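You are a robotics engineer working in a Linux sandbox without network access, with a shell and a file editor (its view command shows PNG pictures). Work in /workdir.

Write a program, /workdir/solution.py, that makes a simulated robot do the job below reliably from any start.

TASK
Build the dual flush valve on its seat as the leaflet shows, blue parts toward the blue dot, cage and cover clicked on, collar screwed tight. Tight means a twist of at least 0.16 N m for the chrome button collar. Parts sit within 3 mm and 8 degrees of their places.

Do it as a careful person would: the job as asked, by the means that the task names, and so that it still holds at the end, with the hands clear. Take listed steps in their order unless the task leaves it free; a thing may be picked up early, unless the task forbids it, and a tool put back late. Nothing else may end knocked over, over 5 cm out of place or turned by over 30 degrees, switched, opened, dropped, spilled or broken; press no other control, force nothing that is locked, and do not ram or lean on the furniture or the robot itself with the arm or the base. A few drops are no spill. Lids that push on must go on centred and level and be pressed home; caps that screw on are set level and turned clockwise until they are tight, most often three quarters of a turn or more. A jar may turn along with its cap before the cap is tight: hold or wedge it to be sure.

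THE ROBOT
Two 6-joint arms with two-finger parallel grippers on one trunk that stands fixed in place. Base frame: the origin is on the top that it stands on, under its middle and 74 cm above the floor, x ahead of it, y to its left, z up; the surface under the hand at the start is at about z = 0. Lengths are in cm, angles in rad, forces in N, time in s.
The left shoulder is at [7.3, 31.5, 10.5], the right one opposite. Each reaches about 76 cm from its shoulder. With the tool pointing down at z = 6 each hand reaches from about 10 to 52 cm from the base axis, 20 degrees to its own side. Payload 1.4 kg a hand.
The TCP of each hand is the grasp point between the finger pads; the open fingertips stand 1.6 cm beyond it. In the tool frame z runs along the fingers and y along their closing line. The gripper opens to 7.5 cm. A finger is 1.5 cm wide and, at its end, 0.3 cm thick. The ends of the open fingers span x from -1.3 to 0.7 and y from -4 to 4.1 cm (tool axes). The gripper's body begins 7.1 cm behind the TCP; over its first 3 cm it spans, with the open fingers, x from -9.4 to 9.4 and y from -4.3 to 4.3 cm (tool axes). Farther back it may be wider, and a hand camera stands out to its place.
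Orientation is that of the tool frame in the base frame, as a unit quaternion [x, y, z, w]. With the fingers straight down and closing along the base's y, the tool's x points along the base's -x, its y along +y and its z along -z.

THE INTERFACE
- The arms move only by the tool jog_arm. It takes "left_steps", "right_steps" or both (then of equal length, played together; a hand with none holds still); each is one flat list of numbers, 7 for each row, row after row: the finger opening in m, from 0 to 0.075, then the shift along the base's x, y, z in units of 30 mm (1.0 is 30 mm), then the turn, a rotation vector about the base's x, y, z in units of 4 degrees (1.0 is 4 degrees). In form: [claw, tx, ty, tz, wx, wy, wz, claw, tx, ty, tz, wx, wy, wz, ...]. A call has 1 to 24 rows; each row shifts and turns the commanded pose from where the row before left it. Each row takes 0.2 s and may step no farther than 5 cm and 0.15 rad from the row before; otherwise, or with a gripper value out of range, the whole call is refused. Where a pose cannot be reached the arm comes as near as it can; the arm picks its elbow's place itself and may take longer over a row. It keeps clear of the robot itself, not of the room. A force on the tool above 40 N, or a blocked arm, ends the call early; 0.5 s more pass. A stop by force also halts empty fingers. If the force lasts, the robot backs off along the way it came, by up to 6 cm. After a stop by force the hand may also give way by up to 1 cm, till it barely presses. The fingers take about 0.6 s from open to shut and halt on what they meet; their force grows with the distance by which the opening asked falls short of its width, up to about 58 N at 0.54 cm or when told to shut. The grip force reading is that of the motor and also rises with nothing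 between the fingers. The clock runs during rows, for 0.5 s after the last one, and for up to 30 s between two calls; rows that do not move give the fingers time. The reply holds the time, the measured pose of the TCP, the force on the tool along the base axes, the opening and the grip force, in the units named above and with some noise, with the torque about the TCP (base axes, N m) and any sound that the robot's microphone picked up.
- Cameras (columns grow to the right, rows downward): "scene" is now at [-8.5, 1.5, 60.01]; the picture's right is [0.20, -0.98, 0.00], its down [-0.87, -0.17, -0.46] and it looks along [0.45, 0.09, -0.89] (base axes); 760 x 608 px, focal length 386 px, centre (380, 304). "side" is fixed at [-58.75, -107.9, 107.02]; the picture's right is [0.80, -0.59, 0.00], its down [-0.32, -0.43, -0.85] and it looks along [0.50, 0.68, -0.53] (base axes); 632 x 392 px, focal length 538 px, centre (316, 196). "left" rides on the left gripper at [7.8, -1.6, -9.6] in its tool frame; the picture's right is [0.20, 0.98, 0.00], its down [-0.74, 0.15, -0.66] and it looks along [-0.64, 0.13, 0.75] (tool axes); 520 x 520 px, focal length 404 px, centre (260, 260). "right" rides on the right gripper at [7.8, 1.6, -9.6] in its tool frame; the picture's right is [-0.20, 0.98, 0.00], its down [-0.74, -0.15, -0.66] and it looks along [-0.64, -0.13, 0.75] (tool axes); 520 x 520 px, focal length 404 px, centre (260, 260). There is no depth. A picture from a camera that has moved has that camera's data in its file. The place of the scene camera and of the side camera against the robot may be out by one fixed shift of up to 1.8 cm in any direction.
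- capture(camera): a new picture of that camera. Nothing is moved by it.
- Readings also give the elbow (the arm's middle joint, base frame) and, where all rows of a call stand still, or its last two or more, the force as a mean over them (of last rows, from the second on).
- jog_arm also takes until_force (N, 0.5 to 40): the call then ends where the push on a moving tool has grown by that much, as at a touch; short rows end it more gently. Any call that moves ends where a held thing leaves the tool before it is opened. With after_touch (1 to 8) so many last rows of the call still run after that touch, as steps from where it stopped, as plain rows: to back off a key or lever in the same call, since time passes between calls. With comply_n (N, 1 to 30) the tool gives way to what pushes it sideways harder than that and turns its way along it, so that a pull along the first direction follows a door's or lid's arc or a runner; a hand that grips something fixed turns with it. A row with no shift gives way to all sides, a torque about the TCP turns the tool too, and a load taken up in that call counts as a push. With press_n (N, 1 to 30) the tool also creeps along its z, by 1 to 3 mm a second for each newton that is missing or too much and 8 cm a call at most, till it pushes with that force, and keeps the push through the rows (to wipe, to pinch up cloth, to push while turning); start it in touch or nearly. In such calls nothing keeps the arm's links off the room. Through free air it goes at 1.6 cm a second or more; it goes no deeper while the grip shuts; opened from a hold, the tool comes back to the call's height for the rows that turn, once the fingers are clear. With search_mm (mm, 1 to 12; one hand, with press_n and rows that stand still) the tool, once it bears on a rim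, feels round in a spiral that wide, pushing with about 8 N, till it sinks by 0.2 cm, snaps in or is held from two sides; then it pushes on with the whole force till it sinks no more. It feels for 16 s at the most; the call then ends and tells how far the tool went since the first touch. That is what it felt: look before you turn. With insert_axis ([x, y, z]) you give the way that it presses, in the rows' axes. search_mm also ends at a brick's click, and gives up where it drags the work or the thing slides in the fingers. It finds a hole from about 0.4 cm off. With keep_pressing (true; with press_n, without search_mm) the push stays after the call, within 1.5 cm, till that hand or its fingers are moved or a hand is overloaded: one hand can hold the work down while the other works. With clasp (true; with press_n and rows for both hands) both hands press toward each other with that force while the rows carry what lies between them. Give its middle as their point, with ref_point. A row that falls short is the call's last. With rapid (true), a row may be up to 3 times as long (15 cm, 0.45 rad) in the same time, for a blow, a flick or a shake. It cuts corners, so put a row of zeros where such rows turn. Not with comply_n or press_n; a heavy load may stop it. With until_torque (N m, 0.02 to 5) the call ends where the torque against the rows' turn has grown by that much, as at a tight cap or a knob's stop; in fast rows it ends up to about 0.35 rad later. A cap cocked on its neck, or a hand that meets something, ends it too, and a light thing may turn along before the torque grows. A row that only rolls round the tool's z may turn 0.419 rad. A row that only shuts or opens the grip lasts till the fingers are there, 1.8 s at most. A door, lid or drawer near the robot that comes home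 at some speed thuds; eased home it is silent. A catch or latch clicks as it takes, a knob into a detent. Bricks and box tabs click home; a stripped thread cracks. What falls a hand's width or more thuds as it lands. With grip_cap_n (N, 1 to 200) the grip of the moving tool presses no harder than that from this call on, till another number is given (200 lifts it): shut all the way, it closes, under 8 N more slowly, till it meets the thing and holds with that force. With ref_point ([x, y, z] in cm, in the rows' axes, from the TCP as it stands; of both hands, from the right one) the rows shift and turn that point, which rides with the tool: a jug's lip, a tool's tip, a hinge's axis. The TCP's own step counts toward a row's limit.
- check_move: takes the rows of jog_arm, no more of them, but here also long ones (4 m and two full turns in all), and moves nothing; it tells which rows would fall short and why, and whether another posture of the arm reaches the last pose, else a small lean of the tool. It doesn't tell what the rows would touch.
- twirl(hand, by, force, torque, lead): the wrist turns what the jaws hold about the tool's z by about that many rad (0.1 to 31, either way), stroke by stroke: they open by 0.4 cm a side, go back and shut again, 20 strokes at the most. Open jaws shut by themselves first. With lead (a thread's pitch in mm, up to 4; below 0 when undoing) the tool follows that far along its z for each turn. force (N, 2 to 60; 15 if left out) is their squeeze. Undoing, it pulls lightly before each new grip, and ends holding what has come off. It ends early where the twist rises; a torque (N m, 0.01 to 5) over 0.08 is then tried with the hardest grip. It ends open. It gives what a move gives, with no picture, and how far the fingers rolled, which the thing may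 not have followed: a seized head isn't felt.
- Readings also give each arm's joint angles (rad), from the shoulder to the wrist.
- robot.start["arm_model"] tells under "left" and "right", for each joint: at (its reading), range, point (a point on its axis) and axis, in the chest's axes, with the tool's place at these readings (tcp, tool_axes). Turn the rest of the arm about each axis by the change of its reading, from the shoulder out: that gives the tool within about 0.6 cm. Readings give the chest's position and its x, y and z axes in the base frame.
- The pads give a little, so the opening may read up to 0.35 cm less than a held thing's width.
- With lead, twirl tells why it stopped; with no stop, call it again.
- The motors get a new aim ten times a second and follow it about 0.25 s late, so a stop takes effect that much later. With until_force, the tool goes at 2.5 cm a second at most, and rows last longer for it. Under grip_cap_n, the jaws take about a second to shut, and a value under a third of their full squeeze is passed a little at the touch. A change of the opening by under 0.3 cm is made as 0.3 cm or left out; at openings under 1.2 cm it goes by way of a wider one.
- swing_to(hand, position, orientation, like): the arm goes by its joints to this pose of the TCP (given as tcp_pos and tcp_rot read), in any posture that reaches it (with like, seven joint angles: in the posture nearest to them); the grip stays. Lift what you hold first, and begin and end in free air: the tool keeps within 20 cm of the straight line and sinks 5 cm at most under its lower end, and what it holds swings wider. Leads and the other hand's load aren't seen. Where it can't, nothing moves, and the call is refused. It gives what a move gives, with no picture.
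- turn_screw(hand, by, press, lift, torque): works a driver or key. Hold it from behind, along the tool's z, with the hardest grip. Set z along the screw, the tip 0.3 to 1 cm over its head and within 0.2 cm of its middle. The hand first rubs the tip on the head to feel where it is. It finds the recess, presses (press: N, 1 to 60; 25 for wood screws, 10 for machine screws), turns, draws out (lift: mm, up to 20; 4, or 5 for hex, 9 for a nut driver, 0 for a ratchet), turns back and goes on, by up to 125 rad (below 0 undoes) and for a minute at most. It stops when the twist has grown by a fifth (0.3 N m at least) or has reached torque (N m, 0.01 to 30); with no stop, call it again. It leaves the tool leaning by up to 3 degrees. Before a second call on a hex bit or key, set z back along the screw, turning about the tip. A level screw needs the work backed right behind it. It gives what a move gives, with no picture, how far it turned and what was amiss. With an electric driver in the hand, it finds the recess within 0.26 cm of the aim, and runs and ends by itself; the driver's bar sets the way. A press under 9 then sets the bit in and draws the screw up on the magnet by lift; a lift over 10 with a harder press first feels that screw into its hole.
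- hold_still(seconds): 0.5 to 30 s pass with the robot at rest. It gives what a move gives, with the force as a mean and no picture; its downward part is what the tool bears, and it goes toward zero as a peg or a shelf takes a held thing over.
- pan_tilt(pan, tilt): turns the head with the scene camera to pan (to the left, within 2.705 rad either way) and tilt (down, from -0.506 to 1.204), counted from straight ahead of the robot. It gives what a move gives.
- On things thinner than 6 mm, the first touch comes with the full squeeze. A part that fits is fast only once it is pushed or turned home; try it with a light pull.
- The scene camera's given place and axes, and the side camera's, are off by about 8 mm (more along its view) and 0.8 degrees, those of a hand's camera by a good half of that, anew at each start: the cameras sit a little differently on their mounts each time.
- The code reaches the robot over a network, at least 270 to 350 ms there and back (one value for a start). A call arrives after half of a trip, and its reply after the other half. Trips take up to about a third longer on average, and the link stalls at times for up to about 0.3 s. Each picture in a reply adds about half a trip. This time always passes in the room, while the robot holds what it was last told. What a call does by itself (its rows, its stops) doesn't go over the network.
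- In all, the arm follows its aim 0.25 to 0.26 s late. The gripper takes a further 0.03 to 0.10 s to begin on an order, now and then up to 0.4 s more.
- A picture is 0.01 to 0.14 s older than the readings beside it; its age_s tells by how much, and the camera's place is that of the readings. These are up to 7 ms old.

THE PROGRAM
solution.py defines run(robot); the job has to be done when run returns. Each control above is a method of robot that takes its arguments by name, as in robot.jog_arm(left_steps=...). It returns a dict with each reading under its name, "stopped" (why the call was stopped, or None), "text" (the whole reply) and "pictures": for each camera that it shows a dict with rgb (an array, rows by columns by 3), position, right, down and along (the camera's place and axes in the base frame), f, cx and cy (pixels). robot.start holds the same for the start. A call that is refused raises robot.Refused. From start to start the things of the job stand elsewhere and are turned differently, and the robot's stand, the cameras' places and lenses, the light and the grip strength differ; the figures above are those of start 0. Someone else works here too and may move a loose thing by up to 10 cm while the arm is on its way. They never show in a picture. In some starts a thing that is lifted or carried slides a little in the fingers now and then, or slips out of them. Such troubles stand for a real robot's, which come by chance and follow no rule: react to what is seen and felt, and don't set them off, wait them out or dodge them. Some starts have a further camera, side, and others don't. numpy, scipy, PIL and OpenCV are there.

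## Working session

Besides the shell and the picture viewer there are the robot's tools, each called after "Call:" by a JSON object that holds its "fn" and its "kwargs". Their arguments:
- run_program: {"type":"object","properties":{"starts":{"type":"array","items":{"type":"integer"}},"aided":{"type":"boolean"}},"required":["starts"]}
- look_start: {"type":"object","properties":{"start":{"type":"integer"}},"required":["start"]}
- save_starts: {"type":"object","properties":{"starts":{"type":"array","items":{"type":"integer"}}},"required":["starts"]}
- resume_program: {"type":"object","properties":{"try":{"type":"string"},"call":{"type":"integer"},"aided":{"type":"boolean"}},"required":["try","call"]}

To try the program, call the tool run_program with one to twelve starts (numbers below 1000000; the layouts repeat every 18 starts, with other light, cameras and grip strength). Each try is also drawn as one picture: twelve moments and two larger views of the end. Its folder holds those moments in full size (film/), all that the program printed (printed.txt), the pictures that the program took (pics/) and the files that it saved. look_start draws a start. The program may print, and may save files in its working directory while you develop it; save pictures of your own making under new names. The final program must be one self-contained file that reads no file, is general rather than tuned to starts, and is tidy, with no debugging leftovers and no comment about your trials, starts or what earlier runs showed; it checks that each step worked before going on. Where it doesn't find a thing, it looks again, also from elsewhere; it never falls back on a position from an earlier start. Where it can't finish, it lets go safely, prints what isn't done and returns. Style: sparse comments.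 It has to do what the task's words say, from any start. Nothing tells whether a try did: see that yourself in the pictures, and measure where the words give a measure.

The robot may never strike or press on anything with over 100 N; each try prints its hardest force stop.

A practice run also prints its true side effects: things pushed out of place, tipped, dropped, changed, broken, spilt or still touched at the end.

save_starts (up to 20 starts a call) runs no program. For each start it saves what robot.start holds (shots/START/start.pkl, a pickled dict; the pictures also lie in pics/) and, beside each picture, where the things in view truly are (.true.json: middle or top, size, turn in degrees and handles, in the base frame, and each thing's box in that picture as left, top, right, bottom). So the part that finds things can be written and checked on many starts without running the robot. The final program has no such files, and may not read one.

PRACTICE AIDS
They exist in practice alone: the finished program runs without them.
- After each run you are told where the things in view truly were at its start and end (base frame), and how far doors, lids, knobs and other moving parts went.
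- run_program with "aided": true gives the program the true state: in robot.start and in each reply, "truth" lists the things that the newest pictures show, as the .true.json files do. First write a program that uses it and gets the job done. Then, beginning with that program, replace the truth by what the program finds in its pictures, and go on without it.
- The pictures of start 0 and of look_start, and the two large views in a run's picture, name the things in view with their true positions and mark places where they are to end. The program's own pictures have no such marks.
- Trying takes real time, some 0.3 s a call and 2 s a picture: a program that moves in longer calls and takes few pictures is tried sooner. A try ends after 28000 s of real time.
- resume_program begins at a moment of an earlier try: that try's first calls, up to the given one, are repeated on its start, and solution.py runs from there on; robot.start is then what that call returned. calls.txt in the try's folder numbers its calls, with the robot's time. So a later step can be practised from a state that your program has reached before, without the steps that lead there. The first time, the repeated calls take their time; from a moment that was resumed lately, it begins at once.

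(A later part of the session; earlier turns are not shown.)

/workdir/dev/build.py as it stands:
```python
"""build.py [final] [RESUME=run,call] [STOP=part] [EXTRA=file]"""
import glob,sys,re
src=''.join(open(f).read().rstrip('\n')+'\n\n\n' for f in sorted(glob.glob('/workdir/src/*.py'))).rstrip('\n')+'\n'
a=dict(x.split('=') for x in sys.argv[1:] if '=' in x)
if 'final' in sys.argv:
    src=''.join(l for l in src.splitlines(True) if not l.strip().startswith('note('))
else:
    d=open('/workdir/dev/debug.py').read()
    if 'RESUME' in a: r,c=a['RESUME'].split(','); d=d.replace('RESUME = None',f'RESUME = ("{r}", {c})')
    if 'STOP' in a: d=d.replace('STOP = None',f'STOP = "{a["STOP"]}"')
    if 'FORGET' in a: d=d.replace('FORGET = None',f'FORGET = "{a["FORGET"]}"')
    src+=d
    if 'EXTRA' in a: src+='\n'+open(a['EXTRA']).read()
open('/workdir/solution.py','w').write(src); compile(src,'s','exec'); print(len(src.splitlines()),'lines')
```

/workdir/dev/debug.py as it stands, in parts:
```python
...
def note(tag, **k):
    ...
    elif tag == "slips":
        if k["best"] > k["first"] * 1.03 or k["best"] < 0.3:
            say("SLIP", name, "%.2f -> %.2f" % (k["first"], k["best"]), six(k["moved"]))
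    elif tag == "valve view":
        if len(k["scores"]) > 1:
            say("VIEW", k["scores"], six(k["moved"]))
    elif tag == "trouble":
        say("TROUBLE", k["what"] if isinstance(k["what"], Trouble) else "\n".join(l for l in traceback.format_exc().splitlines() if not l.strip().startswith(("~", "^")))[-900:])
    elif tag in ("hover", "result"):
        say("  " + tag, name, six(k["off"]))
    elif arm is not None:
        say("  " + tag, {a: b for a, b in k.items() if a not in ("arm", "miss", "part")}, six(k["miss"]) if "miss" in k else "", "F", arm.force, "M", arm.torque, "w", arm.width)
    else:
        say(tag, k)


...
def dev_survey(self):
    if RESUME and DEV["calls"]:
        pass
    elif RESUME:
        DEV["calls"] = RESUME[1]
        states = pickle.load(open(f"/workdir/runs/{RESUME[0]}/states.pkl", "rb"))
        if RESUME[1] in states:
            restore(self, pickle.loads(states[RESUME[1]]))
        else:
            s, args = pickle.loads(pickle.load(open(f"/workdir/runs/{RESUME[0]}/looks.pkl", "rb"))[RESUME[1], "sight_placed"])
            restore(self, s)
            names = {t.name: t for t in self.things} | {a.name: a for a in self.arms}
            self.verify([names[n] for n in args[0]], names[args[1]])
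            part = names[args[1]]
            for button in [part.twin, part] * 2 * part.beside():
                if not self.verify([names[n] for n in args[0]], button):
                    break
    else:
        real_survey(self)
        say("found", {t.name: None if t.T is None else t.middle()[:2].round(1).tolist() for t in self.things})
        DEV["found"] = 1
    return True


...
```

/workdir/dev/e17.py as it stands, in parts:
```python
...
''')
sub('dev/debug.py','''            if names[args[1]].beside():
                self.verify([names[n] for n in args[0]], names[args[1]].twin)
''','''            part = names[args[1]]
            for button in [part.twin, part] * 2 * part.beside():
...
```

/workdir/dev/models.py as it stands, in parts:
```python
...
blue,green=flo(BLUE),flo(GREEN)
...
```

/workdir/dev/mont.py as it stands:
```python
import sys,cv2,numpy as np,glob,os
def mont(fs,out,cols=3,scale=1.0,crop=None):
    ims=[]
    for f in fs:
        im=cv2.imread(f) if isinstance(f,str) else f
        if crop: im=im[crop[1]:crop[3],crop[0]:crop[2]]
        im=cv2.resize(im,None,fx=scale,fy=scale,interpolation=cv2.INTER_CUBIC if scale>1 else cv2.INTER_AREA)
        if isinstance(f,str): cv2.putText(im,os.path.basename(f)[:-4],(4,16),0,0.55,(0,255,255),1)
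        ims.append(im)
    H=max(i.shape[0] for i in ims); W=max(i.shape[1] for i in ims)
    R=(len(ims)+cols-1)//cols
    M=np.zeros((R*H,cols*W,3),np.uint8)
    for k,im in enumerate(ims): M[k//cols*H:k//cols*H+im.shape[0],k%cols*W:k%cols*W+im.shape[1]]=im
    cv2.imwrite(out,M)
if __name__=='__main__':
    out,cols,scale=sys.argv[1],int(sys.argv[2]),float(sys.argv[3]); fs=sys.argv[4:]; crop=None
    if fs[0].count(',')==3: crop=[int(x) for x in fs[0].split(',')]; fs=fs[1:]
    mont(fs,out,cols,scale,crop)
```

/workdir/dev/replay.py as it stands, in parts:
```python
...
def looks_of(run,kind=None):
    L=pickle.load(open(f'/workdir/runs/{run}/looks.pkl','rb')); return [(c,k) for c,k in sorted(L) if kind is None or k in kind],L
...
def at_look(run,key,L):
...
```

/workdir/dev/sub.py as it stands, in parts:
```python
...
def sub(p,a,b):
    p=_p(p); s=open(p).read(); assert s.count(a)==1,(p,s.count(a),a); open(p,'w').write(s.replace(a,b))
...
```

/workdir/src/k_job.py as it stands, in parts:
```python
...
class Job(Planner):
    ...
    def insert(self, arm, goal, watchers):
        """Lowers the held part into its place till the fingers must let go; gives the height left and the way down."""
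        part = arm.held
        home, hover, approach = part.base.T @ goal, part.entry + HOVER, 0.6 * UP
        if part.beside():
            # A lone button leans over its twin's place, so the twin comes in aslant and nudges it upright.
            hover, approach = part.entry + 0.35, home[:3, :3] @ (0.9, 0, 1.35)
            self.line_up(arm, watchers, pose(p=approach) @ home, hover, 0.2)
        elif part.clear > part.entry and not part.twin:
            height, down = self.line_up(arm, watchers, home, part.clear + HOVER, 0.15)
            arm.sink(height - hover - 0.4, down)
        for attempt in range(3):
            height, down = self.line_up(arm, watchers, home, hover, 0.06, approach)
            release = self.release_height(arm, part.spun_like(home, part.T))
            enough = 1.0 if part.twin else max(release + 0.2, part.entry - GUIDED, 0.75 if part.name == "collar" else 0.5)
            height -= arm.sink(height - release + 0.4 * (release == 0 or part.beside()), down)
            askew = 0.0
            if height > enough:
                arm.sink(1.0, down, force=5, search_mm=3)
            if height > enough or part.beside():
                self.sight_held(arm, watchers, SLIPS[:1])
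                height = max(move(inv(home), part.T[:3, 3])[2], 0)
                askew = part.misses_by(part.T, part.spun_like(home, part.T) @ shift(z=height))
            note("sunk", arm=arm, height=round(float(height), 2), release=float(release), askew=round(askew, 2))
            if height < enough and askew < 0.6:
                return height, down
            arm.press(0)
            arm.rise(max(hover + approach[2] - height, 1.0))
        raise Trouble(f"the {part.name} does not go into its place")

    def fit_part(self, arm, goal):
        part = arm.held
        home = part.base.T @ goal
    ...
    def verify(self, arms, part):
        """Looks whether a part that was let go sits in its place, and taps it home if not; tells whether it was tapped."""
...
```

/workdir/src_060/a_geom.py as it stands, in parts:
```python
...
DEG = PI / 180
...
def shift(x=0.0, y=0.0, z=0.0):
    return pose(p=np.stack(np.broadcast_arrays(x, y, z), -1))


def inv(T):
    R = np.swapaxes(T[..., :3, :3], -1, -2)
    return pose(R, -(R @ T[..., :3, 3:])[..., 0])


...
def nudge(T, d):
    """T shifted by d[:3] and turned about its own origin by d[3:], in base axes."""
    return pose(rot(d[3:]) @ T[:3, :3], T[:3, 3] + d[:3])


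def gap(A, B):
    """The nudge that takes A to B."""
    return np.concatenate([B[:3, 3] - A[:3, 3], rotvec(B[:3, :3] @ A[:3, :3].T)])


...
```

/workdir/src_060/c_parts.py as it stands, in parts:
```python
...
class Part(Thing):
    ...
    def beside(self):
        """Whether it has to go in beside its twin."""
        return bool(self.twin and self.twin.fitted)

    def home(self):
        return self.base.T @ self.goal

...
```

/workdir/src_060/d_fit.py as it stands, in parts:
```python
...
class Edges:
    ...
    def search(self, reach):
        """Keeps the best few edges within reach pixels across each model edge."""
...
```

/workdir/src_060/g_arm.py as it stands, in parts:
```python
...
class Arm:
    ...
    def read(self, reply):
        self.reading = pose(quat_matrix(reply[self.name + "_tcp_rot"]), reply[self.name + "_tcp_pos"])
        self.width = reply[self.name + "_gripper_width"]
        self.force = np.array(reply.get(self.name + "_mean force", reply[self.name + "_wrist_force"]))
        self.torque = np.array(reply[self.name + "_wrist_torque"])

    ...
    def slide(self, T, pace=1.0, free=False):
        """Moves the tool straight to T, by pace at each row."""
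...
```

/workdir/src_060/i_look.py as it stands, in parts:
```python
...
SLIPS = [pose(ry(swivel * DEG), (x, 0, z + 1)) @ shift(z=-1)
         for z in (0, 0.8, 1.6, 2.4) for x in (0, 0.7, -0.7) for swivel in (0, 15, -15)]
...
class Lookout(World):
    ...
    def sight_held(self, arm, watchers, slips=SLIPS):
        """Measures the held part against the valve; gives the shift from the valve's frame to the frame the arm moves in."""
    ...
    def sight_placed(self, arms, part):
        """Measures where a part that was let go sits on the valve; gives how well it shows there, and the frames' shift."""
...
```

```bash
cd /workdir; grep -v above runs/062_start86/log.txt | cut -c1-200; python3 dev/build.py RESUME=052_start69,512
```

```text
[533] placed green button own 0.62/53 0.48/28 base 0.76/157 0.53/52
[533]   result green button [-2.0 0.0 0.4mm -2.8 -4.7 -7.4deg]
[541]   sink {'rows': 9, 'gone': 0.54} [2.4 -1.3 -5.4mm -1.0 -1.6 0.1deg] F [ 2.3  -1.5   4.49] M [0.   0.04 0.02] w 0.97
[541]   tapped {'twist': np.float64(-7.4)} [2.2 -1.3 0.3mm -1.1 -1.7 0.1deg] F [ 2.3  -1.5   4.49] M [0.   0.04 0.02] w 0.97
[542]   turned {} [3.5 0.2 0.5mm -3.7 -2.1 7.4deg] F [2.2 0.2 3.6] M [ 0.   -0.02 -0.06] w 0.97
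[548] placed green button own 0.58/49 0.57/25 base 0.76/158 0.55/53
[548]   result green button [0.1 -0.3 0.3mm -4.6 2.2 -7.7deg]
[556]   sink {'rows': 9, 'gone': 0.37} [-0.9 0.4 -3.7mm -0.6 -0.9 0.0deg] F [ 1.89 -1.39  4.89] M [ 0.04  0.09 -0.02] w 0.76
[556]   tapped {'twist': np.float64(-7.7)} [-1.1 -0.4 1.1mm -0.4 -0.9 -0.2deg] F [ 1.89 -1.39  4.89] M [ 0.04  0.09 -0.02] w 0.76
[557]   turned {} [-0.0 -0.2 1.5mm -3.7 -1.2 7.5deg] F [0.7 0.3 3.5] M [ 0.   -0.01 -0.03] w 0.76
[563] placed green button own 0.60/57 0.56/27 base 0.76/162 0.53/53
[563]   result green button [0.8 -0.2 0.3mm -2.0 -0.5 -1.3deg]
[565] placed blue button own 0.69/63 0.73/31 base 0.76/162 0.52/53
[565]   result blue button [0.0 -0.3 0.3mm 0.7 -0.1 -5.8deg]
[572]   sink {'rows': 9, 'gone': 0.27} [0.6 0.0 -2.7mm -0.7 -1.5 -0.0deg] F [ 2.01 -0.93  4.31] M [ 0.02  0.04 -0.05] w 0.89
[572]   tapped {'twist': np.float64(-5.8)} [0.3 0.2 1.9mm -0.7 -1.2 0.2deg] F [ 2.01 -0.93  4.31] M [ 0.02  0.04 -0.05] w 0.89
[573]   turned {} [1.1 1.1 2.1mm -2.7 -1.7 5.6deg] F [ 1.  -0.1  4. ] M [ 0.08  0.06 -0.02] w 0.89
[579] placed blue button own 0.68/60 0.68/29 base 0.76/160 0.52/53
[579]   result blue button [0.1 -0.6 0.3mm 2.0 -0.3 -6.5deg]
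[587]   sink {'rows': 9, 'gone': 0.42} [1.2 -1.1 -4.2mm -0.7 -1.5 -0.0deg] F [ 1.92 -0.87  4.92] M [ 0.03  0.04 -0.02] w 0.81
[587]   tapped {'twist': np.float64(-6.5)} [1.1 -1.6 1.4mm -1.1 -1.6 -0.0deg] F [ 1.92 -0.87  4.92] M [ 0.03  0.04 -0.02] w 0.81
[588]   turned {} [1.6 -1.4 1.8mm -3.4 -1.8 6.3deg] F [0.2 0.2 4.5] M [ 0.06  0.03 -0.01] w 0.81
[594] placed blue button own 0.69/60 0.68/28 base 0.76/160 0.52/53
[594]   result blue button [0.1 -1.1 0.4mm 3.5 -0.5 -7.9deg]
[594] TROUBLE the blue button does not sit right
[596] ===== blue button 58s
[596] plan blue button right cost 4.7+3.8 tilt 35 tcp z 3.17 at [33.62 11.02 14.74]  []
[600] inspect blue button score 0.59 edges 0.74 68 moved [3.1 3.0 0.0mm -0.4 0.1 1.3deg] z 14.74
[603]   reach {'crept': array([-0., -0., -0.])} [-0.1 -1.1 0.2mm -0.3 0.1 0.1deg] F [ 0.5 -0.5  0.1] M [0.01 0.05 0.01] w 6.16
[604]   gripped {}  F [ 0.19 -0.25  0.94] M [-0.03  0.07  0.01] w 3.89
[610] SLIP blue button 0.38 -> 0.39 [2.0 -0.1 -2.3mm -2.3 1.3 -3.2deg]
[610] held blue button own 0.61/110 0.33/18 base 0.62/79 grip [-0.1 -0.0 0.1mm -1.5 0.1 -1.2deg] local [2.6 -2.1 2.5mm 0.6 0.4 -0.1deg]
[610]   hover blue button [-1.6 -9.6 15.2mm -1.5 0.3 5.5deg]
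[611]   settle {'q': array([-1. , 10. ,  5.6,  2.1, -5.9, -2.1])} [-0.8 -0.2 -6.9mm -0.7 0.7 0.2deg] F [2.4 3.2 2.2] M [-0.07  0.03  0.01] w 3.86
[613] held blue button own 0.63/111 0.40/18 base 0.61/79 grip [-0.1 -0.0 0.1mm 0.0 -0.0 0.0deg] local [1.1 -0.7 2.9mm 0.9 0.3 -0.4deg]
[613]   hover blue button [0.7 -1.5 -7.2mm -1.1 0.9 1.0deg]
[614]   settle {'q': array([ 1.6,  6.1,  2.1,  3.6,  0.3, -0.2])} [-1.1 -0.2 -4.0mm -0.6 0.4 0.1deg] F [1.6 3.  2. ] M [-0.02  0.07  0.02] w 3.86
[616] held blue button own 0.61/111 0.39/16 base 0.62/79 grip [-0.0 0.0 0.0mm -0.1 0.2 -0.1deg] local [1.2 -0.9 3.1mm 0.8 0.2 -0.3deg]
[616]   hover blue button [-1.2 -0.0 -4.3mm -0.3 0.6 0.2deg]
[618] held blue button own 0.61/111 0.40/16 base 0.63/79 grip [-0.0 -0.0 0.0mm -0.0 0.0 0.0deg] local [1.5 -1.0 3.0mm 0.8 0.2 -0.3deg]
[618]   hover blue button [-1.4 9.1 9.3mm -0.3 0.6 0.3deg]
[619]   settle {'q': array([-0.8, -2.1,  9.5, -5.5, -0.8, -1. ])} [0.0 -0.5 -1.7mm -0.1 0.1 0.0deg] F [2.1 2.9 2.2] M [-0.02  0.03 -0.02] w 3.86
[621] VIEW [0.26, 0.53] [-2.7 2.6 0.4mm -1.5 -0.1 0.5deg]
[621] held blue button own 0.62/83 0.40/21 base 0.44/24 0.62/79 grip [0.1 -0.0 -0.1mm 0.0 0.0 0.0deg] local [3.3 -2.4 2.2mm 1.6 0.1 -0.4deg]
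[621]   hover blue button [-2.1 0.2 -0.9mm -0.8 0.2 -0.5deg]
[622]   settle {'q': array([ -1.5,   3.5, -13.5,   7.1,   1.5,   4.3])} [1.0 0.2 2.3mm 0.2 -0.0 -0.3deg] F [1.3 3.  2.4] M [-0.04  0.02  0.  ] w 3.86
[623]   settle {'q': array([-0.6, -6.7, 13. , -7.9,  2.2,  0.1])} [0.2 -1.0 -0.5mm 0.0 -0.1 -0.1deg] F [0.8 1.4 0.7] M [-0.04  0.02 -0.06] w 3.86
[624]   settle {'q': array([ 0.9,  5.5, -9. ,  5.1,  1.5,  1.7])} [0.1 0.6 -0.0mm -0.1 0.0 -0.1deg] F [1.9 3.7 1.9] M [-0.04  0.03 -0.01] w 3.86
[625]   settle {'q': array([-0.9, -2.1,  5.7, -1.5, -5.4, -2.4])} [-0.8 -0.4 -0.8mm 0.0 0.2 0.2deg] F [1.4 3.3 1.8] M [-0.04  0.04 -0.04] w 3.86
[626]   settle {'q': array([ 0.5,  2.9, -5.5,  6.8, -0.7, -1.6])} [-0.5 -0.3 -0.2mm -0.2 0.1 0.1deg] F [0.7 3.4 2. ] M [-0.03  0.02 -0.03] w 3.86
[627]   settle {'q': array([ -1.3,  -2.1,  13.2, -12.7,   0.8,  -3. ])} [1.2 0.1 -2.3mm 0.0 -0.2 0.0deg] F [1.7 4.3 2.6] M [-0.08 -0.02  0.  ] w 3.86
[628]   settle {'q': array([ 3. , -1.6, -4.7,  6.1,  4.6,  5.7])} [-1.3 -0.2 1.7mm -0.0 0.0 -0.2deg] F [2.  2.7 0.7] M [-0.02 -0.03 -0.04] w 3.86
[629]   settle {'q': array([-2.4,  1.8, -4.5,  1.1,  1. , -1.3])} [1.6 -0.3 0.6mm 0.0 -0.1 -0.1deg] F [0.7 2.  1.8] M [-0.02  0.   -0.01] w 3.86
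[630]   settle {'q': array([ -1.3,  -6.4,  14.7, -12.5,  -0.1,  -2.6])} [0.7 -0.3 -0.8mm 0.2 -0.2 0.0deg] F [1.3 2.8 0.9] M [-0.04  0.03 -0.02] w 3.86
[631]   settle {'q': array([ 0.1,  1.1, -5.1,  5.4, -0.3,  2.7])} [-0.4 -0.2 0.7mm -0.0 0.1 -0.1deg] F [2.7 2.7 2. ] M [-0.04  0.04 -0.03] w 3.86
[633] VIEW [0.29, 0.55] [-2.6 2.4 0.2mm -1.5 -0.2 0.5deg]
[633] held blue button own 0.57/83 0.40/19 base 0.46/19 0.64/79 grip [0.1 -0.0 -0.1mm 0.0 0.2 0.0deg] local [3.4 -2.4 2.2mm 1.4 0.2 -0.5deg]
[633]   hover blue button [-0.5 -0.2 0.6mm -0.0 0.0 -0.1deg]
[634]   sink {'rows': 4, 'gone': 0.68} [1.4 1.9 -6.7mm 0.7 -0.5 0.3deg] F [2.54 4.18 2.7 ] M [-0.06 -0.01 -0.05] w 3.86
[635]   sink {'rows': 2, 'gone': 0.76} [1.5 1.8 -7.5mm 1.2 -0.8 0.3deg] F [1.9  3.61 3.57] M [-0.02  0.01 -0.05] w 3.86
[637] VIEW [0.29, 0.52] [-3.0 2.0 0.5mm -1.2 -0.3 0.3deg]
[637] held blue button own 0.60/78 0.34/23 base 0.48/24 0.65/79 grip [-0.1 -0.0 0.1mm 0.1 -0.0 0.1deg] local [3.4 -1.8 1.3mm 1.2 0.2 -0.3deg]
[637]   sunk {'height': 0.89, 'release': 0.75, 'askew': 0.29}  F [1.9  3.61 3.57] M [-0.02  0.01 -0.05] w 3.86
[642] placed blue button own 0.81/76 0.64/23 base 0.64/79
[642]   result blue button [0.5 0.3 0.1mm 0.5 1.1 1.5deg]
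[644] placed green button own 0.61/61 0.65/22 base 0.66/79
[644]   result green button [2.5 0.2 0.3mm -2.5 4.5 7.6deg]
[652]   sink {'rows': 9, 'gone': 0.26} [-0.6 3.2 -2.6mm 1.6 -0.9 0.1deg] F [2.03 2.76 3.63] M [-0.06  0.03 -0.03] w 0.73
[652]   tapped {'twist': np.float64(7.6)} [-0.1 2.4 1.5mm 1.5 -1.0 0.0deg] F [2.03 2.76 3.63] M [-0.06  0.03 -0.03] w 0.73
[653]   turned {} [0.2 3.2 1.7mm 4.0 3.0 -6.7deg] F [0.2 0.3 1.9] M [-0.02 -0.03  0.01] w 0.73
[659] placed green button own 0.56/53 0.67/22 base 0.68/79
[659]   result green button [0.9 1.6 0.4mm -3.8 2.7 4.8deg]
[667]   sink {'rows': 9, 'gone': 0.7} [2.1 5.3 -7.0mm 2.0 -1.3 0.0deg] F [2.55 3.1  3.39] M [-0.05 -0.01  0.02] w 0.81
[667]   tapped {'twist': np.float64(4.8)} [2.9 5.0 0.5mm 2.2 -1.6 0.1deg] F [2.55 3.1  3.39] M [-0.05 -0.01  0.02] w 0.81
[668]   turned {} [2.2 5.4 0.3mm 3.9 1.1 -4.1deg] F [0.2 0.1 1.9] M [-0.01 -0.03  0.04] w 0.81
[674] placed green button own 0.58/52 0.65/22 base 0.67/79
[674]   result green button [1.5 1.7 0.5mm -4.2 2.1 5.1deg]
[676] placed blue button own 0.78/72 0.59/25 base 0.67/79
[676]   result blue button [-1.5 0.8 -0.0mm -1.4 -2.2 3.3deg]
[680] end 168s
2840 lines
```

Call:
{"fn": "resume_program", "kwargs": {"try": "runs/052_start69", "call": 512}}

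```text
start 69: the program ran to its end; ended at 1398 s after 48 calls; force stops 0; side effects: none; picture: runs/063_start69/film.png
truly, at the start (base frame, cm): red valve washer middle [39.9, 6.7, 0.5], turned 164.0 degrees; grey lift tube middle [16.4, 18.3, 3.9], turned -126.0 degrees; blue float middle [21.6, 34.6, 2.1], turned -135.0 degrees; green float middle [37.2, 20.2, 1.3], turned -174.0 degrees; blue push rod middle [22.3, -14.6, 2.5], turned -90.0 degrees; blue dotted button middle [41.4, 41.8, 1.1], turned 62.0 degrees; green push rod middle [22.3, -18.8, 2.5], turned -90.0 degrees; green dotted button middle [9.7, -2.8, 1.1], turned 20.0 degrees; valve cage middle [50.8, -18.8, 3.1], turned -57.0 degrees; grey valve cover middle [25.1, 45.9, 1.2], turned 90.0 degrees; chrome button collar middle [35.6, -26.2, 1.7], turned 145.0 degrees; valve leaflet middle [57.0, 15.6, 13.3], turned -89.0 degrees
truly, at the end (base frame, cm): red valve washer middle [28.3, 6.8, 2.9], turned 166.0 degrees; grey lift tube middle [28.3, 6.9, 6.7], turned -157.0 degrees; blue float middle [28.3, 11.7, 7.5], turned 80.0 degrees; green float middle [28.3, 1.7, 6.7], turned 129.0 degrees; blue dotted button middle [28.3, 7.7, 15.8], turned 93.0 degrees; green dotted button middle [28.3, 5.6, 15.8], turned -87.0 degrees; valve cage middle [28.3, 6.8, 7.6], turned -90.0 degrees; grey valve cover middle [28.3, 6.8, 12.4], turned 90.0 degrees; chrome button collar middle [28.3, 6.8, 13.8], turned -168.0 degrees
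The valve is built.
```

```bash
cd /workdir; grep -v above runs/063_start69/log.txt | cut -c1-200
```

```text
[514] placed green button own 0.86/69 0.35/23 base 0.26/19 0.60/69
[514]   result green button [1.8 -0.0 0.3mm -2.9 5.3 4.5deg]
[519]   sink {'rows': 9, 'gone': 0.45} [-1.6 0.3 -4.5mm -0.8 -0.7 0.1deg] F [ 1.96 -1.25  4.67] M [ 0.08  0.03 -0.03] w 1.0
[519]   tapped {'twist': np.float64(4.5)} [-1.9 0.7 0.5mm -0.6 -0.6 -0.1deg] F [ 1.96 -1.25  4.67] M [ 0.08  0.03 -0.03] w 1.0
[520]   turned {} [-2.4 0.5 0.5mm -0.8 -2.0 -4.1deg] F [-0.3 -0.1  3.4] M [0.03 0.05 0.03] w 1.0
[526] placed green button own 0.72/72 0.45/24 base 0.28/20 0.59/69
[526]   result green button [0.1 -0.8 0.3mm -1.6 -2.7 3.7deg]
[528] placed blue button own 0.43/73 0.46/22 base 0.27/20 0.60/69
[528]   result blue button [-2.2 -0.5 0.9mm 0.8 -1.4 7.6deg]
[533]   sink {'rows': 9, 'gone': 0.3} [1.1 -1.3 -3.0mm -1.3 -1.5 -0.1deg] F [ 2.22 -0.89  4.96] M [ 0.05  0.02 -0.02] w 0.81
[533]   tapped {'twist': np.float64(7.6)} [0.6 -1.4 1.2mm -1.3 -1.0 -0.4deg] F [ 2.22 -0.89  4.96] M [ 0.05  0.02 -0.02] w 0.81
[534]   turned {} [0.5 -2.9 0.9mm -1.3 -4.1 -7.2deg] F [0.4 0.1 3.6] M [-0.01  0.01  0.03] w 0.81
[540] placed blue button own 0.40/62 0.37/23 base 0.24/30 0.62/70
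[540]   result blue button [-0.9 -2.8 1.1mm 2.8 -4.9 3.1deg]
[547]   sink {'rows': 9, 'gone': 0.39} [1.5 -1.6 -3.9mm -0.9 -1.1 -0.2deg] F [ 2.06 -1.07  4.76] M [ 0.04  0.08 -0.01] w 0.81
[547]   tapped {'twist': np.float64(3.1)} [0.9 -1.4 0.8mm -1.2 -1.1 -0.0deg] F [ 2.06 -1.07  4.76] M [ 0.04  0.08 -0.01] w 0.81
[548]   turned {} [1.1 -1.4 0.8mm -1.6 -2.5 -2.3deg] F [-0.4 -0.1  3.8] M [0.03 0.03 0.02] w 0.81
[554] placed blue button own 0.44/63 0.40/21 base 0.22/30 0.57/70
[554]   result blue button [0.5 -3.0 1.2mm 4.2 -1.9 2.5deg]
[556] placed green button own 0.79/67 0.38/25 base 0.29/29 0.57/70
[556]   result green button [0.3 -2.0 0.3mm 2.1 -0.6 4.3deg]
[560] end 726s
```

```bash
cd /workdir; cat dev/lib.py | head -20; cat > dev/t60.py <<'E'
exec(open('/workdir/dev/replay.py').read())
import sys
for run in sys.argv[1:]:
    ks,L=looks_of(run,['sight_held','sight_placed'])
    ks=[k for k in ks if (lambda a:(k[1]=='sight_placed' and 'button' in a[1]) or (k[1]=='sight_held' and any((d['held'] or '')=='green button' for d in pickle.loads(L[k])[0]['arms'])))(pickle.loads(L[k])[1])]
    out=[]
    for k in ks:
        job,args=at_look(run,k,L); blue,green=job.parts[-2:]
        try:
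            if k[1]=='sight_held':
                arm,w=args[:2]; job.sight_held(arm,w,SLIPS[:1]); g=gap(green.home(),green.T)
                job,args=at_look(run,k,L); green.T=nudge(green.home(),g); arms=[arm]+w
                arm.held=None; blue.fitted=False; seen,_=job.sight_placed(arms,blue); b=gap(blue.home(),blue.T)
                out.append(f"  {k[0]} held green xyz {(g[:3]*10).round(1)} r {(g[3:]/DEG).round(1)} | blue {(b[3:]/DEG).round(1)} ({seen:.2f})")
            else:
                arms,p=args; p.fitted=False; seen,_=job.sight_placed(arms,p); b=gap(p.home(),p.T)
                out.append(f"  {k[0]} placed {p.name} {(b[3:]/DEG).round(1)} ({seen:.2f})")
        except Exception as e: out.append(f"  {k} {e!r}")
    print(run); print('\n'.join(out[:1]+out[-6:]))
E
cd dev; timeout 560 python3 t60.py 054_start86 052_start69 060_start5082 052_start73 052_start68 053_start76 053_start80 060_start5066 050_start53 060_start5094
```

```text
import pickle,glob,json,time,sys,os
os.environ['OPENBLAS_NUM_THREADS']='1'
for f in sorted(glob.glob('/workdir/src/*.py')): exec(compile(open(f).read(),f,'exec'))
exec(open('/workdir/dev/models.py').read())
from mont import mont
np.set_printoptions(precision=2,suppress=True,linewidth=170)
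def draw(view,found,scale=2,box=None,col=None):
    pts=np.vstack([e.view.project(move(e.body.T,e.local)) for e in found if e.view is view]+[np.zeros((0,2))])
    if box is None:
        lo=np.maximum(pts.min(0)-15,0).astype(int); hi=np.minimum(pts.max(0)+15,view.size).astype(int)
    else: lo,hi=np.array(box[:2]),np.array(box[2:])
    im=cv2.resize(view.rgb[lo[1]:hi[1],lo[0]:hi[0],::-1],None,fx=scale,fy=scale,interpolation=cv2.INTER_CUBIC)
    for e in found:
        if e.view is not view or not len(e.local): continue
        px=e.view.project(move(e.body.T,e.local))
        ok=(e.score*np.exp(-0.5*(e.misses()/1.0)**2)).max(1)>0.25 if hasattr(e,'score') else np.ones(len(px),bool)
        for p,o in zip(px,ok):
            q=((p-lo+0.5)*scale-0.5)*16; cv2.circle(im,(int(q[0]),int(q[1])),20,(255,0,255) if o else (0,255,255),-1,cv2.LINE_AA,4)
    return im
def aim(v,b,bodies,reach=45,step=1.5):
054_start86
  492 placed blue button [ 1.8 -0.6  0.8] (0.62)
  517 held green xyz [-1.1 -0.9 15.9] r [ 0.2 -0.1  0.8] | blue [ 1.9  0.2 -1. ] (0.63)
  522 held green xyz [-0.6  0.2 15.3] r [-0.   0.2  0.2] | blue [-0.5 -0.6 -3.2] (0.62)
  526 held green xyz [ 2.3 -2.   8.3] r [-1.6 -1.3 -0.5] | blue [7.  1.  0.1] (0.59)
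  531 placed green button [-2.7 -5.  -7.8] (0.58)
  542 placed green button [-1.   1.9 -6.8] (0.56)
  544 placed blue button [ 1.8 -0.8 -7. ] (0.67)
052_start69
  457 placed blue button [ 3.1 -1.4  1.1] (0.67)
  500 held green xyz [-0.4  1.1 14.9] r [ 0.1  0.1 -0.5] | blue [ 3.  -1.1  2.1] (0.48)
  503 held green xyz [ 0.1  0.2 16.1] r [-0.1 -0.2  0.4] | blue [4.4 0.6 1.1] (0.46)
  507 held green xyz [-0.4 -1.5  7.8] r [-0.9 -0.1 -0.7] | blue [  3.7 -10.    0.3] (0.38)
  512 placed green button [-2.8  5.1  4.7] (0.72)
  514 placed blue button [ 2.1 -2.5  8.3] (0.45)
  525 placed blue button [2.7 3.1 4.5] (0.50)
060_start5082
  492 placed blue button [ 3.6  0.5 -0.7] (0.69)
  529 held green xyz [-0.9 -9.3 28.6] r [ 0.1  0.2 -1. ] | blue [ 2.2 -0.5 -4.7] (0.59)
  532 held green xyz [-0.3 -1.3 15.1] r [ 0.3 -0.1  0.9] | blue [ 2.4  1.  -1.4] (0.53)
  535 held green xyz [-0.6  0.8 16.5] r [-0.1  0.1  0.8] | blue [ 0.6  0.4 -3.4] (0.54)
  539 held green xyz [ 1.5 -1.6  8.6] r [-1.3 -1.5  0.7] | blue [ 8.1 -0.  -2. ] (0.57)
  544 placed green button [-2.  -2.7 -6.2] (0.63)
  546 placed blue button [ 1.5  0.4 -4.3] (0.68)
052_start73
  513 placed blue button [ 3.9 -1.8  0.8] (0.65)
  529 held green xyz [  0.1 -10.1  26.6] r [-0.4  0.2 -0.1] | blue [ 3.2 -0.4  0.5] (0.68)
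  531 held green xyz [ -0.  -10.   26.7] r [-0.4  0.2 -0.1] | blue [ 3.4 -0.7  0.4] (0.67)
  537 held green xyz [-0.6 -0.4 17.1] r [ 0.2  0.6 -0.2] | blue [-0.7  0.1  0. ] (0.63)
  541 held green xyz [ 1.7 -0.2  8.5] r [-0.4 -0.8 -0.3] | blue [ 0.5 -0.6 -2. ] (0.57)
  546 placed green button [ 0.5 -0.4  0.5] (0.60)
  548 placed blue button [ 4.9  0.5 -4.5] (0.67)
052_start68
  457 placed blue button [3.4 0.2 0.1] (0.72)
  478 held green xyz [ 0.6 -9.  30.5] r [-0.4 -0.2  0.1] | blue [ 3.2 -1.2 -1. ] (0.67)
  485 held green xyz [-1.  -1.2 16.4] r [ 0.3 -0.3 -0.4] | blue [ 2.4 -1.3 -2. ] (0.61)
  491 held green xyz [-0.8 -0.  15.8] r [-0.1  0.   0.2] | blue [ 1.2 -1.  -1.9] (0.63)
  495 held green xyz [ 1.6 -2.2  8.3] r [-1.1 -1.6  0.5] | blue [ 7.7 -0.9 -2.1] (0.62)
  500 placed green button [-4.8 -3.8 -2.7] (0.63)
  502 placed blue button [ 1.2 -0.5 -6.2] (0.74)
053_start76
  479 placed blue button [3.1 0.7 1.5] (0.71)
  505 held green xyz [-0.6 -1.4 15.5] r [-1.   0.5  0.2] | blue [ 2.  -1.  -0.9] (0.63)
  508 held green xyz [-0.9 -0.2 15.7] r [ 0.1  1.1 -0. ] | blue [-0.3 -0.7 -2.5] (0.62)
  511 held green xyz [ 0.1  0.8 16. ] r [-0.1 -0.4 -0.7] | blue [-1.4 -0.6 -4.2] (0.65)
  515 held green xyz [ 2.7 -1.6  7.7] r [-1.3 -2.8 -0.4] | blue [ 7.6  1.1 -3.1] (0.62)
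  520 placed green button [-2.8 -0.2 -3.4] (0.65)
  522 placed blue button [ 1.4  2.2 -6.2] (0.73)
053_start80
  504 placed blue button [ 5.7 -0.3  3.1] (0.63)
  626 held green xyz [ 1.2 -7.2 28.3] r [-0.1 -0.3 -0.6] | blue [ 8.7  1.5 -2.4] (0.61)
  630 held green xyz [-1.  -1.1 16.4] r [-0.3  0.1  0.2] | blue [ 3.2 -0.3 -5.2] (0.54)
  635 held green xyz [-0.6  0.2 15.8] r [-0.1 -0.3 -0.5] | blue [ 0.4  2.2 -2.8] (0.55)
  639 held green xyz [ 2.2 -2.2 10. ] r [-1.3 -1.3 -0.2] | blue [ 6.6  2.9 -2.3] (0.54)
  644 placed green button [-4.2 -3.4 -4. ] (0.58)
  646 placed blue button [ 0.5  0.2 -5. ] (0.64)
060_start5066
  499 placed blue button [ 3.1  0.7 -0.1] (0.66)
  537 held green xyz [ 0.3 -9.2 29.2] r [0.2 0.5 0.3] | blue [ 2.5 -0.4 -0.9] (0.65)
  543 held green xyz [-0.2 -1.2 15.5] r [-0.1 -0.2  0.1] | blue [ 1.1 -1.7 -2.4] (0.59)
  548 held green xyz [ 0.1  0.3 15.1] r [ 0.  -0.2 -0.2] | blue [ 0.  -1.6 -4.2] (0.59)
  552 held green xyz [ 2.8 -1.4  8.1] r [-1.5 -1.9 -0.3] | blue [ 8.4 -1.1 -1.4] (0.53)
  557 placed green button [-1.9  0.2  0.6] (0.59)
  559 placed blue button [ 1.6  0.2 -5.6] (0.69)
050_start53
  488 placed blue button [ 1.7 -0.1  0.5] (0.66)
  507 held green xyz [-0.2 -8.  29.2] r [-0.1  0.7  0.4] | blue [ 1.3 -0.7  0.2] (0.61)
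  512 held green xyz [ 0.6 -1.2 15.1] r [ 0.2 -0.6  0.4] | blue [ 0.6 -1.3 -0.1] (0.60)
  516 held green xyz [-0.4 -0.4 15.5] r [0.2 0.2 0.1] | blue [ 0.9 -0.4 -4.2] (0.61)
  520 held green xyz [ 1.2 -1.6  7.3] r [-0.2 -0.6 -0.4] | blue [ 6.2 -0.5 -4.1] (0.64)
  525 placed green button [-2.  -0.6 -5.4] (0.64)
  527 placed blue button [ 1.2 -0.3 -4.8] (0.70)
060_start5094
  481 placed blue button [ 5.8 -0.3  0.4] (0.61)
  499 held green xyz [ 0.7 -9.  29.1] r [-0.   0.1 -0. ] | blue [3.3 1.7 1.3] (0.58)
  501 held green xyz [ 0.8 -9.  29. ] r [-0.1  0.  -0. ] | blue [3.3 1.7 1.3] (0.57)
  505 held green xyz [-0.5 -0.6 15.8] r [0.1 0.4 0.4] | blue [1.2 2.5 0.2] (0.50)
  509 held green xyz [ 1.5 -2.8  8.8] r [-1.  -0.7  0.4] | blue [7.6 2.6 0.3] (0.52)
  514 placed green button [-2.6 -1.8 -4.5] (0.56)
  516 placed blue button [ 1.3 -0.3 -4.4] (0.64)
```

```bash
cd /workdir; cp -r src src_063; cp src_060/k_job.py src/k_job.py; cd dev; cat > e20.py <<'E'
from sub import *
sub('k','''                self.sight_held(arm, watchers, SLIPS[:1])
''','''                local = self.sight_held(arm, watchers, SLIPS[:1])
''')
sub('k','''            if height < enough and askew < 0.6:
                return height, down
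''','''            if height < enough and askew < 0.6:
                if part.beside():
                    # A finger now bears on the twin, and would twist it in opening.
                    arm.slide(local @ home @ shift(z=height + 0.1) @ inv(arm.grip), 0.1)
                    note("eased", arm=arm, miss=gap(arm.aimed, arm.T))
                    note("look", off=(self.sight_held(arm, watchers, SLIPS[:1]), gap(home, part.T))[1], part=part)
                return height, down
''')
sub('dev/debug.py','elif tag in ("hover", "result")','elif tag in ("hover", "result", "look")')
sub('dev/debug.py','''            part = names[args[1]]
            for button in [part.twin, part] * 2 * part.beside():
                if not self.verify([names[n] for n in args[0]], button):
                    break
''','''            if names[args[1]].beside():
                self.verify([names[n] for n in args[0]], names[args[1]].twin)
''')
E
python3 e20.py; cd ..; python3 dev/build.py RESUME=054_start86,494
```

```text
2831 lines
```

Call:
{"fn": "resume_program", "kwargs": {"try": "runs/054_start86", "call": 494}}

```text
start 86: the program ran to its end; ended at 1391 s after 52 calls; force stops 0; side effects: none; picture: runs/064_start86/film.png
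truly, at the start (base frame, cm): red valve washer middle [33.4, -2.6, 0.5], turned 0.0 degrees; grey lift tube middle [41.4, 39.6, 3.9], turned -12.0 degrees; blue float middle [19.1, 17.8, 2.1], turned 89.0 degrees; green float middle [45.1, -18.9, 1.3], turned 133.0 degrees; blue push rod middle [27.3, -9.6, 2.5], turned -90.0 degrees; blue dotted button middle [23.0, 7.8, 1.1], turned -130.0 degrees; green push rod middle [27.3, -13.8, 2.5], turned -90.0 degrees; green dotted button middle [15.5, -2.7, 1.1], turned -163.0 degrees; valve cage middle [16.2, -15.3, 3.1], turned 174.0 degrees; grey valve cover middle [26.2, 32.5, 1.2], turned 91.0 degrees; chrome button collar middle [38.0, -10.6, 1.7], turned -32.0 degrees; valve leaflet middle [63.0, 14.6, 13.3], turned -102.0 degrees
truly, at the end (base frame, cm): red valve washer middle [33.3, 11.8, 2.9], turned 16.0 degrees; grey lift tube middle [33.3, 11.9, 6.7], turned -57.0 degrees; blue float middle [33.3, 16.8, 7.5], turned 39.0 degrees; green float middle [33.3, 6.8, 6.7], turned -156.0 degrees; blue push rod middle [33.3, 12.8, 14.0], turned -60.0 degrees; blue dotted button middle [33.2, 12.8, 15.8], turned 89.0 degrees; green push rod middle [33.3, 10.8, 14.0], turned -56.0 degrees; green dotted button middle [33.4, 10.8, 15.8], turned -89.0 degrees; valve cage middle [33.3, 11.8, 7.6], turned -90.0 degrees; grey valve cover middle [33.3, 11.8, 12.4], turned 90.0 degrees; chrome button collar middle [33.3, 11.8, 13.8], turned -21.0 degrees
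The valve is built.
```

```bash
cd /workdir; grep -v "settle\|held" runs/064_start86/log.txt | cut -c1-200
```

```text
[494] ===== green button 661s
[494] plan green button left cost 0.6+3.4 tilt 20 tcp z 3.22 at [16.66 -2.77  0.  ]  []
[499] inspect green button score 0.78 edges 0.80 89 moved [-1.7 -0.2 1.1mm -0.1 -0.0 0.8deg] z 0.12
[502]   reach {'crept': array([0., 0., 0.])} [-0.1 0.8 -0.1mm -0.2 0.2 -0.0deg] F [-0.8  0.2  1.5] M [0.   0.02 0.  ] w 4.16
[503]   gripped {}  F [0.21 0.08 1.03] M [ 0.01  0.04 -0.02] w 1.92
[509]   hover green button [-1.2 5.1 11.9mm -0.8 1.0 1.0deg]
[513]   hover green button [2.7 0.8 -0.0mm -0.3 -0.8 1.1deg]
[516]   hover green button [-0.6 -0.4 3.8mm 0.1 0.3 -0.6deg]
[518]   hover green button [-1.2 -9.4 17.2mm 0.0 0.3 -0.7deg]
[523]   hover green button [-0.4 -0.7 0.6mm -0.5 -0.2 0.7deg]
[528]   hover green button [-0.3 -0.3 -0.5mm 0.2 0.1 -0.1deg]
[529]   sink {'rows': 4, 'gone': 0.59} [2.1 -1.1 -5.8mm -0.6 -0.9 0.1deg] F [ 2.27 -2.63  3.24] M [ 0.06 -0.01 -0.01] w 1.92
[530]   sink {'rows': 2, 'gone': 0.63} [1.9 -1.1 -6.3mm -0.9 -1.3 0.1deg] F [ 1.39 -2.23  4.71] M [0.04 0.01 0.04] w 1.92
[532]   sunk {'height': 0.87, 'release': 0.9, 'askew': 0.33}  F [ 1.39 -2.23  4.71] M [0.04 0.01 0.04] w 1.92
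[533]   eased {} [-1.2 -2.4 -0.2mm -0.6 -0.7 -0.2deg] F [-0.3  1.3 -1. ] M [-0.01 -0.06  0.01] w 1.92
[535]   look green button [-0.7 -2.0 9.4mm -0.3 -0.5 0.2deg]
[540] placed green button own 0.58/54 0.52/26 base 0.76/160 0.54/52
[540]   result green button [1.9 0.0 0.2mm -2.3 1.8 1.5deg]
[542] placed blue button own 0.68/64 0.69/28 base 0.78/160 0.55/52
[542]   result blue button [-0.8 -0.4 0.4mm 0.3 -1.8 -2.6deg]
[546] end 746s
```

```bash
cd /workdir; cat > dev/t61.py <<'E'
import glob,re,sys
for f in sorted(sum((glob.glob(f'/workdir/runs/{p}*/log.txt') for p in sys.argv[1:]),[])):
    L=open(f).read().split('\n'); on=False; out=[]; 
    for i,l in enumerate(L):
        if '===== green button' in l: on=True
        if not on: continue
        m=re.search(r"plan green button (\w+) cost \S+ tilt (\S+) tcp z (\S+)",l)
        if m: plan=f"{m[1][0]} t{m[2]}"; 
        m=re.search(r"sink \{'rows': (\d+), 'gone': ([-\d.]+)",l)
        if m: out.append(f"s{m[2]}")
        if 'set down' in l: out=[]
        m=re.search(r"sunk \{'height': (?:np.float64\()?([-\d.]+)\)?, 'release': ([-\d.]+), 'askew': (?:np.float64\()?([-\d.]+).* w (\S+)",l)
        if m: out.append(f"[{plan} w{m[4][:3]} h{m[1]} r{m[2]} a{m[3]}]")
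        m=re.search(r"result (\w+) button \[(.*)mm (.*)deg",l)
        if m: out.append(f"{m[1][0]}({m[3]})")
        if 'TROUBLE' in l: out.append('T')
    if out: print(f.split('/')[3][4:], ' '.join(out))
E
python3 dev/t61.py 052 053 054 060
```

```text
start62 T s0.7 s0.75 [l t25 w1.8 h0.74 r0.9 a0.3] g(-4.3 -3.3 0.9) b(0.1 0.4 -5.4)
start63 s1.07 s1.07 [r t20 w1.8 h0.59 r0.75 a0.16] g(-2.4 0.1 -0.7) b(3.4 -0.8 -1.8)
start64 s0.41 s0.43 [r t30 w1.8 h0.89 r0.9 a0.24] g(-1.1 -0.1 -1.8) b(2.1 0.9 -1.6)
start65 s0.72 s0.75 [r t20 w1.8 h0.73 r0.9 a0.19] g(-0.9 0.6 0.5) b(2.0 -0.2 -0.3)
start66 b(9.1 4.9 -9.2) T T T T T T T
start67 s1.12 s1.15 [r t30 w1.8 h0.49 r0.6 a0.16] g(-2.4 1.5 0.5) b(0.9 -2.1 1.0)
start68 s0.74 s0.79 [l t20 w1.9 h0.82 r0.9 a0.3] g(-4.8 -3.9 -2.8) b(1.2 -0.4 -6.2)
start69 s0.81 s0.89 [l t20 w4.0 h0.78 r0.9 a0.17] g(-2.8 5.1 4.7) b(2.1 -2.5 8.3) s0.52 b(2.7 3.1 4.5)
start70 s0.75 s0.77 [r t20 w1.8 h0.72 r0.75 a0.03] g(-0.9 0.3 0.8) b(2.5 -0.4 0.1)
start72 s0.83 s0.88 [l t20 w1.8 h0.73 r0.9 a0.27] g(-4.1 1.1 -3.7) b(0.4 0.7 -3.3)
start73 s0.83 s0.84 [r t20 w1.8 h0.85 r0.9 a0.18] g(0.5 -0.4 0.5) b(5.0 0.5 -4.6)
start74 b(10.0 0.4 -0.8) s1.05 s1.08 [r t30 w4.0 h0.27 r0.15 a0.1] g(0.3 -0.5 -0.9) b(2.6 1.5 1.4)
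start75 s0.59 s0.63 [r t20 w1.8 h0.72 r0.75 a0.08] g(-2.0 3.8 3.3) b(-0.7 0.6 1.3)
start76 s0.78 s0.83 [l t25 w1.8 h0.76 r0.9 a0.35] g(-2.8 -0.2 -3.4) b(1.4 2.2 -6.2)
start77 s1.06 s1.12 [l t20 w4.0 h0.63 r0.6 a0.13] g(-0.4 -1.6 1.8) b(2.5 -3.0 7.7) s0.39 b(3.4 1.1 2.5)
start78 s0.69 s0.74 [l t20 w1.9 h0.85 r0.9 a0.29] g(-3.9 0.3 -1.0) b(-0.2 0.4 -2.9)
start80 b(8.7 2.0 -1.3) s0.58 s0.6 [l t20 w1.9 h1.0 r0.9 a0.34] g(-4.2 -3.4 -4.0) b(0.5 0.2 -5.0)
start81 s0.54 s0.57 [r t20 w1.9 h0.78 r0.9 a0.09] g(-2.1 1.1 -0.5) b(-0.4 -0.3 -0.5)
start82 s1.92 s1.97 [r t30 w1.8 h-0.04 r0.0 a0.0] b(4.2 -1.8 1.0) s0.79 s0.81 [r t30 w1.8 h0.82 r0.9 a0.27] g(-0.4 2.0 -1.9) b(2.3 1.9 -1.5)
start83 s0.71 s0.74 [r t20 w1.9 h0.9 r0.9 a0.25] g(0.8 1.5 2.4) b(0.1 -0.2 -3.1)
start84 b(0.5 0.9 -2.2) s1.52 s1.54 [r t30 w4.0 h0.28 r0.15 a0.06] g(-3.9 2.8 -1.4) b(0.3 -0.0 -1.8)
start85 s0.7 s0.73 [r t30 w1.8 h0.87 r0.9 a0.15] g(-1.8 0.9 1.5) b(2.1 -1.0 0.9)
start86 s0.67 s0.72 [l t20 w1.8 h0.82 r0.9 a0.34] g(-2.9 -4.7 -7.3) s0.61 g(-1.0 1.9 -6.8) b(1.8 -0.7 -7.0)
start87 s0.85 s0.89 [l t20 w4.0 h0.75 r0.9 a0.09] g(-0.2 0.2 -1.3) b(1.0 -6.7 -0.4)
start88 s0.75 s0.76 [r t20 w1.8 h0.77 r0.75 a0.15] g(-1.0 1.3 3.8) b(0.2 -0.1 2.4)
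start89 s0.81 s0.86 [l t20 w1.9 h0.75 r0.75 a0.15] g(-4.6 1.3 -1.3) b(0.6 -0.1 -4.1)
start91 s1.06 s1.07 [r t20 w1.8 h0.58 r0.6 a0.06] g(-0.5 -0.0 2.6) b(2.2 -0.6 2.3)
start92 s0.36 s0.35 [r t25 w1.8 h0.89 r0.9 a0.2] g(-0.7 1.0 -0.1) b(3.6 -0.8 -1.6)
start93 s1.03 s1.08 [r t20 w1.8 h0.57 r0.75 a0.13] g(-1.4 -0.6 1.2) b(3.6 -0.4 -2.8)
start94 s0.44 s0.08 [l t25 w1.9 h0.91 r0.9 a0.63] s0.46 s0.04 [l t25 w1.8 h0.93 r0.9 a0.55] g(-19.5 -23.6 -3.4) s1.35 g(-5.4 -2.4 -1.6) b(-0.9 1.0 -7.7)
start96 s0.81 s0.85 [l t20 w1.8 h0.76 r0.9 a0.25] g(-3.3 0.3 -1.1) b(0.9 -0.6 -5.3)
start97 s1.06 s1.08 [r t30 w4.0 h0.63 r0.3 a0.05] g(-2.3 -2.5 1.1) b(3.6 -0.5 -1.2)
start5008 s0.51 s0.04 [l t25 w1.9 h0.92 r0.9 a0.56] g(-4.4 2.3 -0.5) b(2.7 -1.6 -1.3)
start5012 s0.48 s0.14 [l t20 w1.9 h0.99 r0.9 a0.54] g(-3.8 -0.3 -0.7) b(0.1 0.6 -2.5)
start5020 s0.71 s0.73 [r t20 w1.9 h0.74 r0.75 a0.1] g(-0.9 0.2 1.5) b(1.9 -0.9 -0.5)
start5029 s1.43 [r t30 w4.0 h0.32 r0.6 a0.1] g(-2.2 -1.2 0.8) b(2.0 4.9 0.2)
start5034 s0.63 s0.66 [l t30 w1.8 h0.88 r0.9 a0.31] g(-2.2 -2.3 -4.1) b(1.3 1.1 -2.4)
start5041 s1.06 s1.07 [r t20 w1.8 h0.62 r0.75 a0.08] g(-2.4 1.5 1.3) b(2.3 -0.5 -0.5)
start5065 s1.13 [r t30 w4.0 h0.56 r0.75 a0.09] g(-4.6 -0.1 0.3) b(0.9 1.2 0.4)
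start5066 s0.6 s0.66 [l t20 w1.9 h0.81 r0.9 a0.34] g(-1.9 0.2 0.6) b(1.6 0.2 -5.6)
start5082 s0.74 s0.8 [l t20 w1.9 h0.85 r0.9 a0.25] g(-2.0 -2.7 -6.2) b(1.5 0.4 -4.3)
start5085 T b(3.4 5.1 -5.8) s0.54 s0.64 [r t-70 w4.0 h0.97 r0.75 a0.3] g(-0.1 0.9 -4.8) b(2.4 1.7 -1.5)
start5087 s0.79 s0.86 [r t20 w1.8 h0.77 r0.9 a0.16] g(-3.8 -0.4 1.5) b(-1.7 -0.0 -4.5)
start5094 s0.63 s0.68 [l t20 w1.9 h0.87 r0.9 a0.33] g(-2.6 -1.8 -4.5) b(1.3 -0.3 -4.4)
```

Call:
{"fn": "resume_program", "kwargs": {"try": "runs/054_start86", "call": 494}}

```text
start 86: the program ran to its end; ended at 1385 s after 50 calls; force stops 0; side effects: none; picture: runs/065_start86/film.png
truly, at the start (base frame, cm): red valve washer middle [33.4, -2.6, 0.5], turned 0.0 degrees; grey lift tube middle [41.4, 39.6, 3.9], turned -12.0 degrees; blue float middle [19.1, 17.8, 2.1], turned 89.0 degrees; green float middle [45.1, -18.9, 1.3], turned 133.0 degrees; blue push rod middle [27.3, -9.6, 2.5], turned -90.0 degrees; blue dotted button middle [23.0, 7.8, 1.1], turned -130.0 degrees; green push rod middle [27.3, -13.8, 2.5], turned -90.0 degrees; green dotted button middle [15.5, -2.7, 1.1], turned -163.0 degrees; valve cage middle [16.2, -15.3, 3.1], turned 174.0 degrees; grey valve cover middle [26.2, 32.5, 1.2], turned 91.0 degrees; chrome button collar middle [38.0, -10.6, 1.7], turned -32.0 degrees; valve leaflet middle [63.0, 14.6, 13.3], turned -102.0 degrees
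truly, at the end (base frame, cm): red valve washer middle [33.3, 11.8, 2.9], turned 16.0 degrees; grey lift tube middle [33.3, 11.9, 6.7], turned -57.0 degrees; blue float middle [33.3, 16.8, 7.5], turned 39.0 degrees; green float middle [33.3, 6.8, 6.7], turned -156.0 degrees; blue dotted button middle [33.3, 12.8, 15.8], turned 90.0 degrees; green dotted button middle [33.3, 10.8, 15.8], turned -90.0 degrees; valve cage middle [33.3, 11.8, 7.6], turned -90.0 degrees; grey valve cover middle [33.3, 11.8, 12.4], turned 90.0 degrees; chrome button collar middle [33.3, 11.8, 13.8], turned -21.0 degrees
The valve is built.
```

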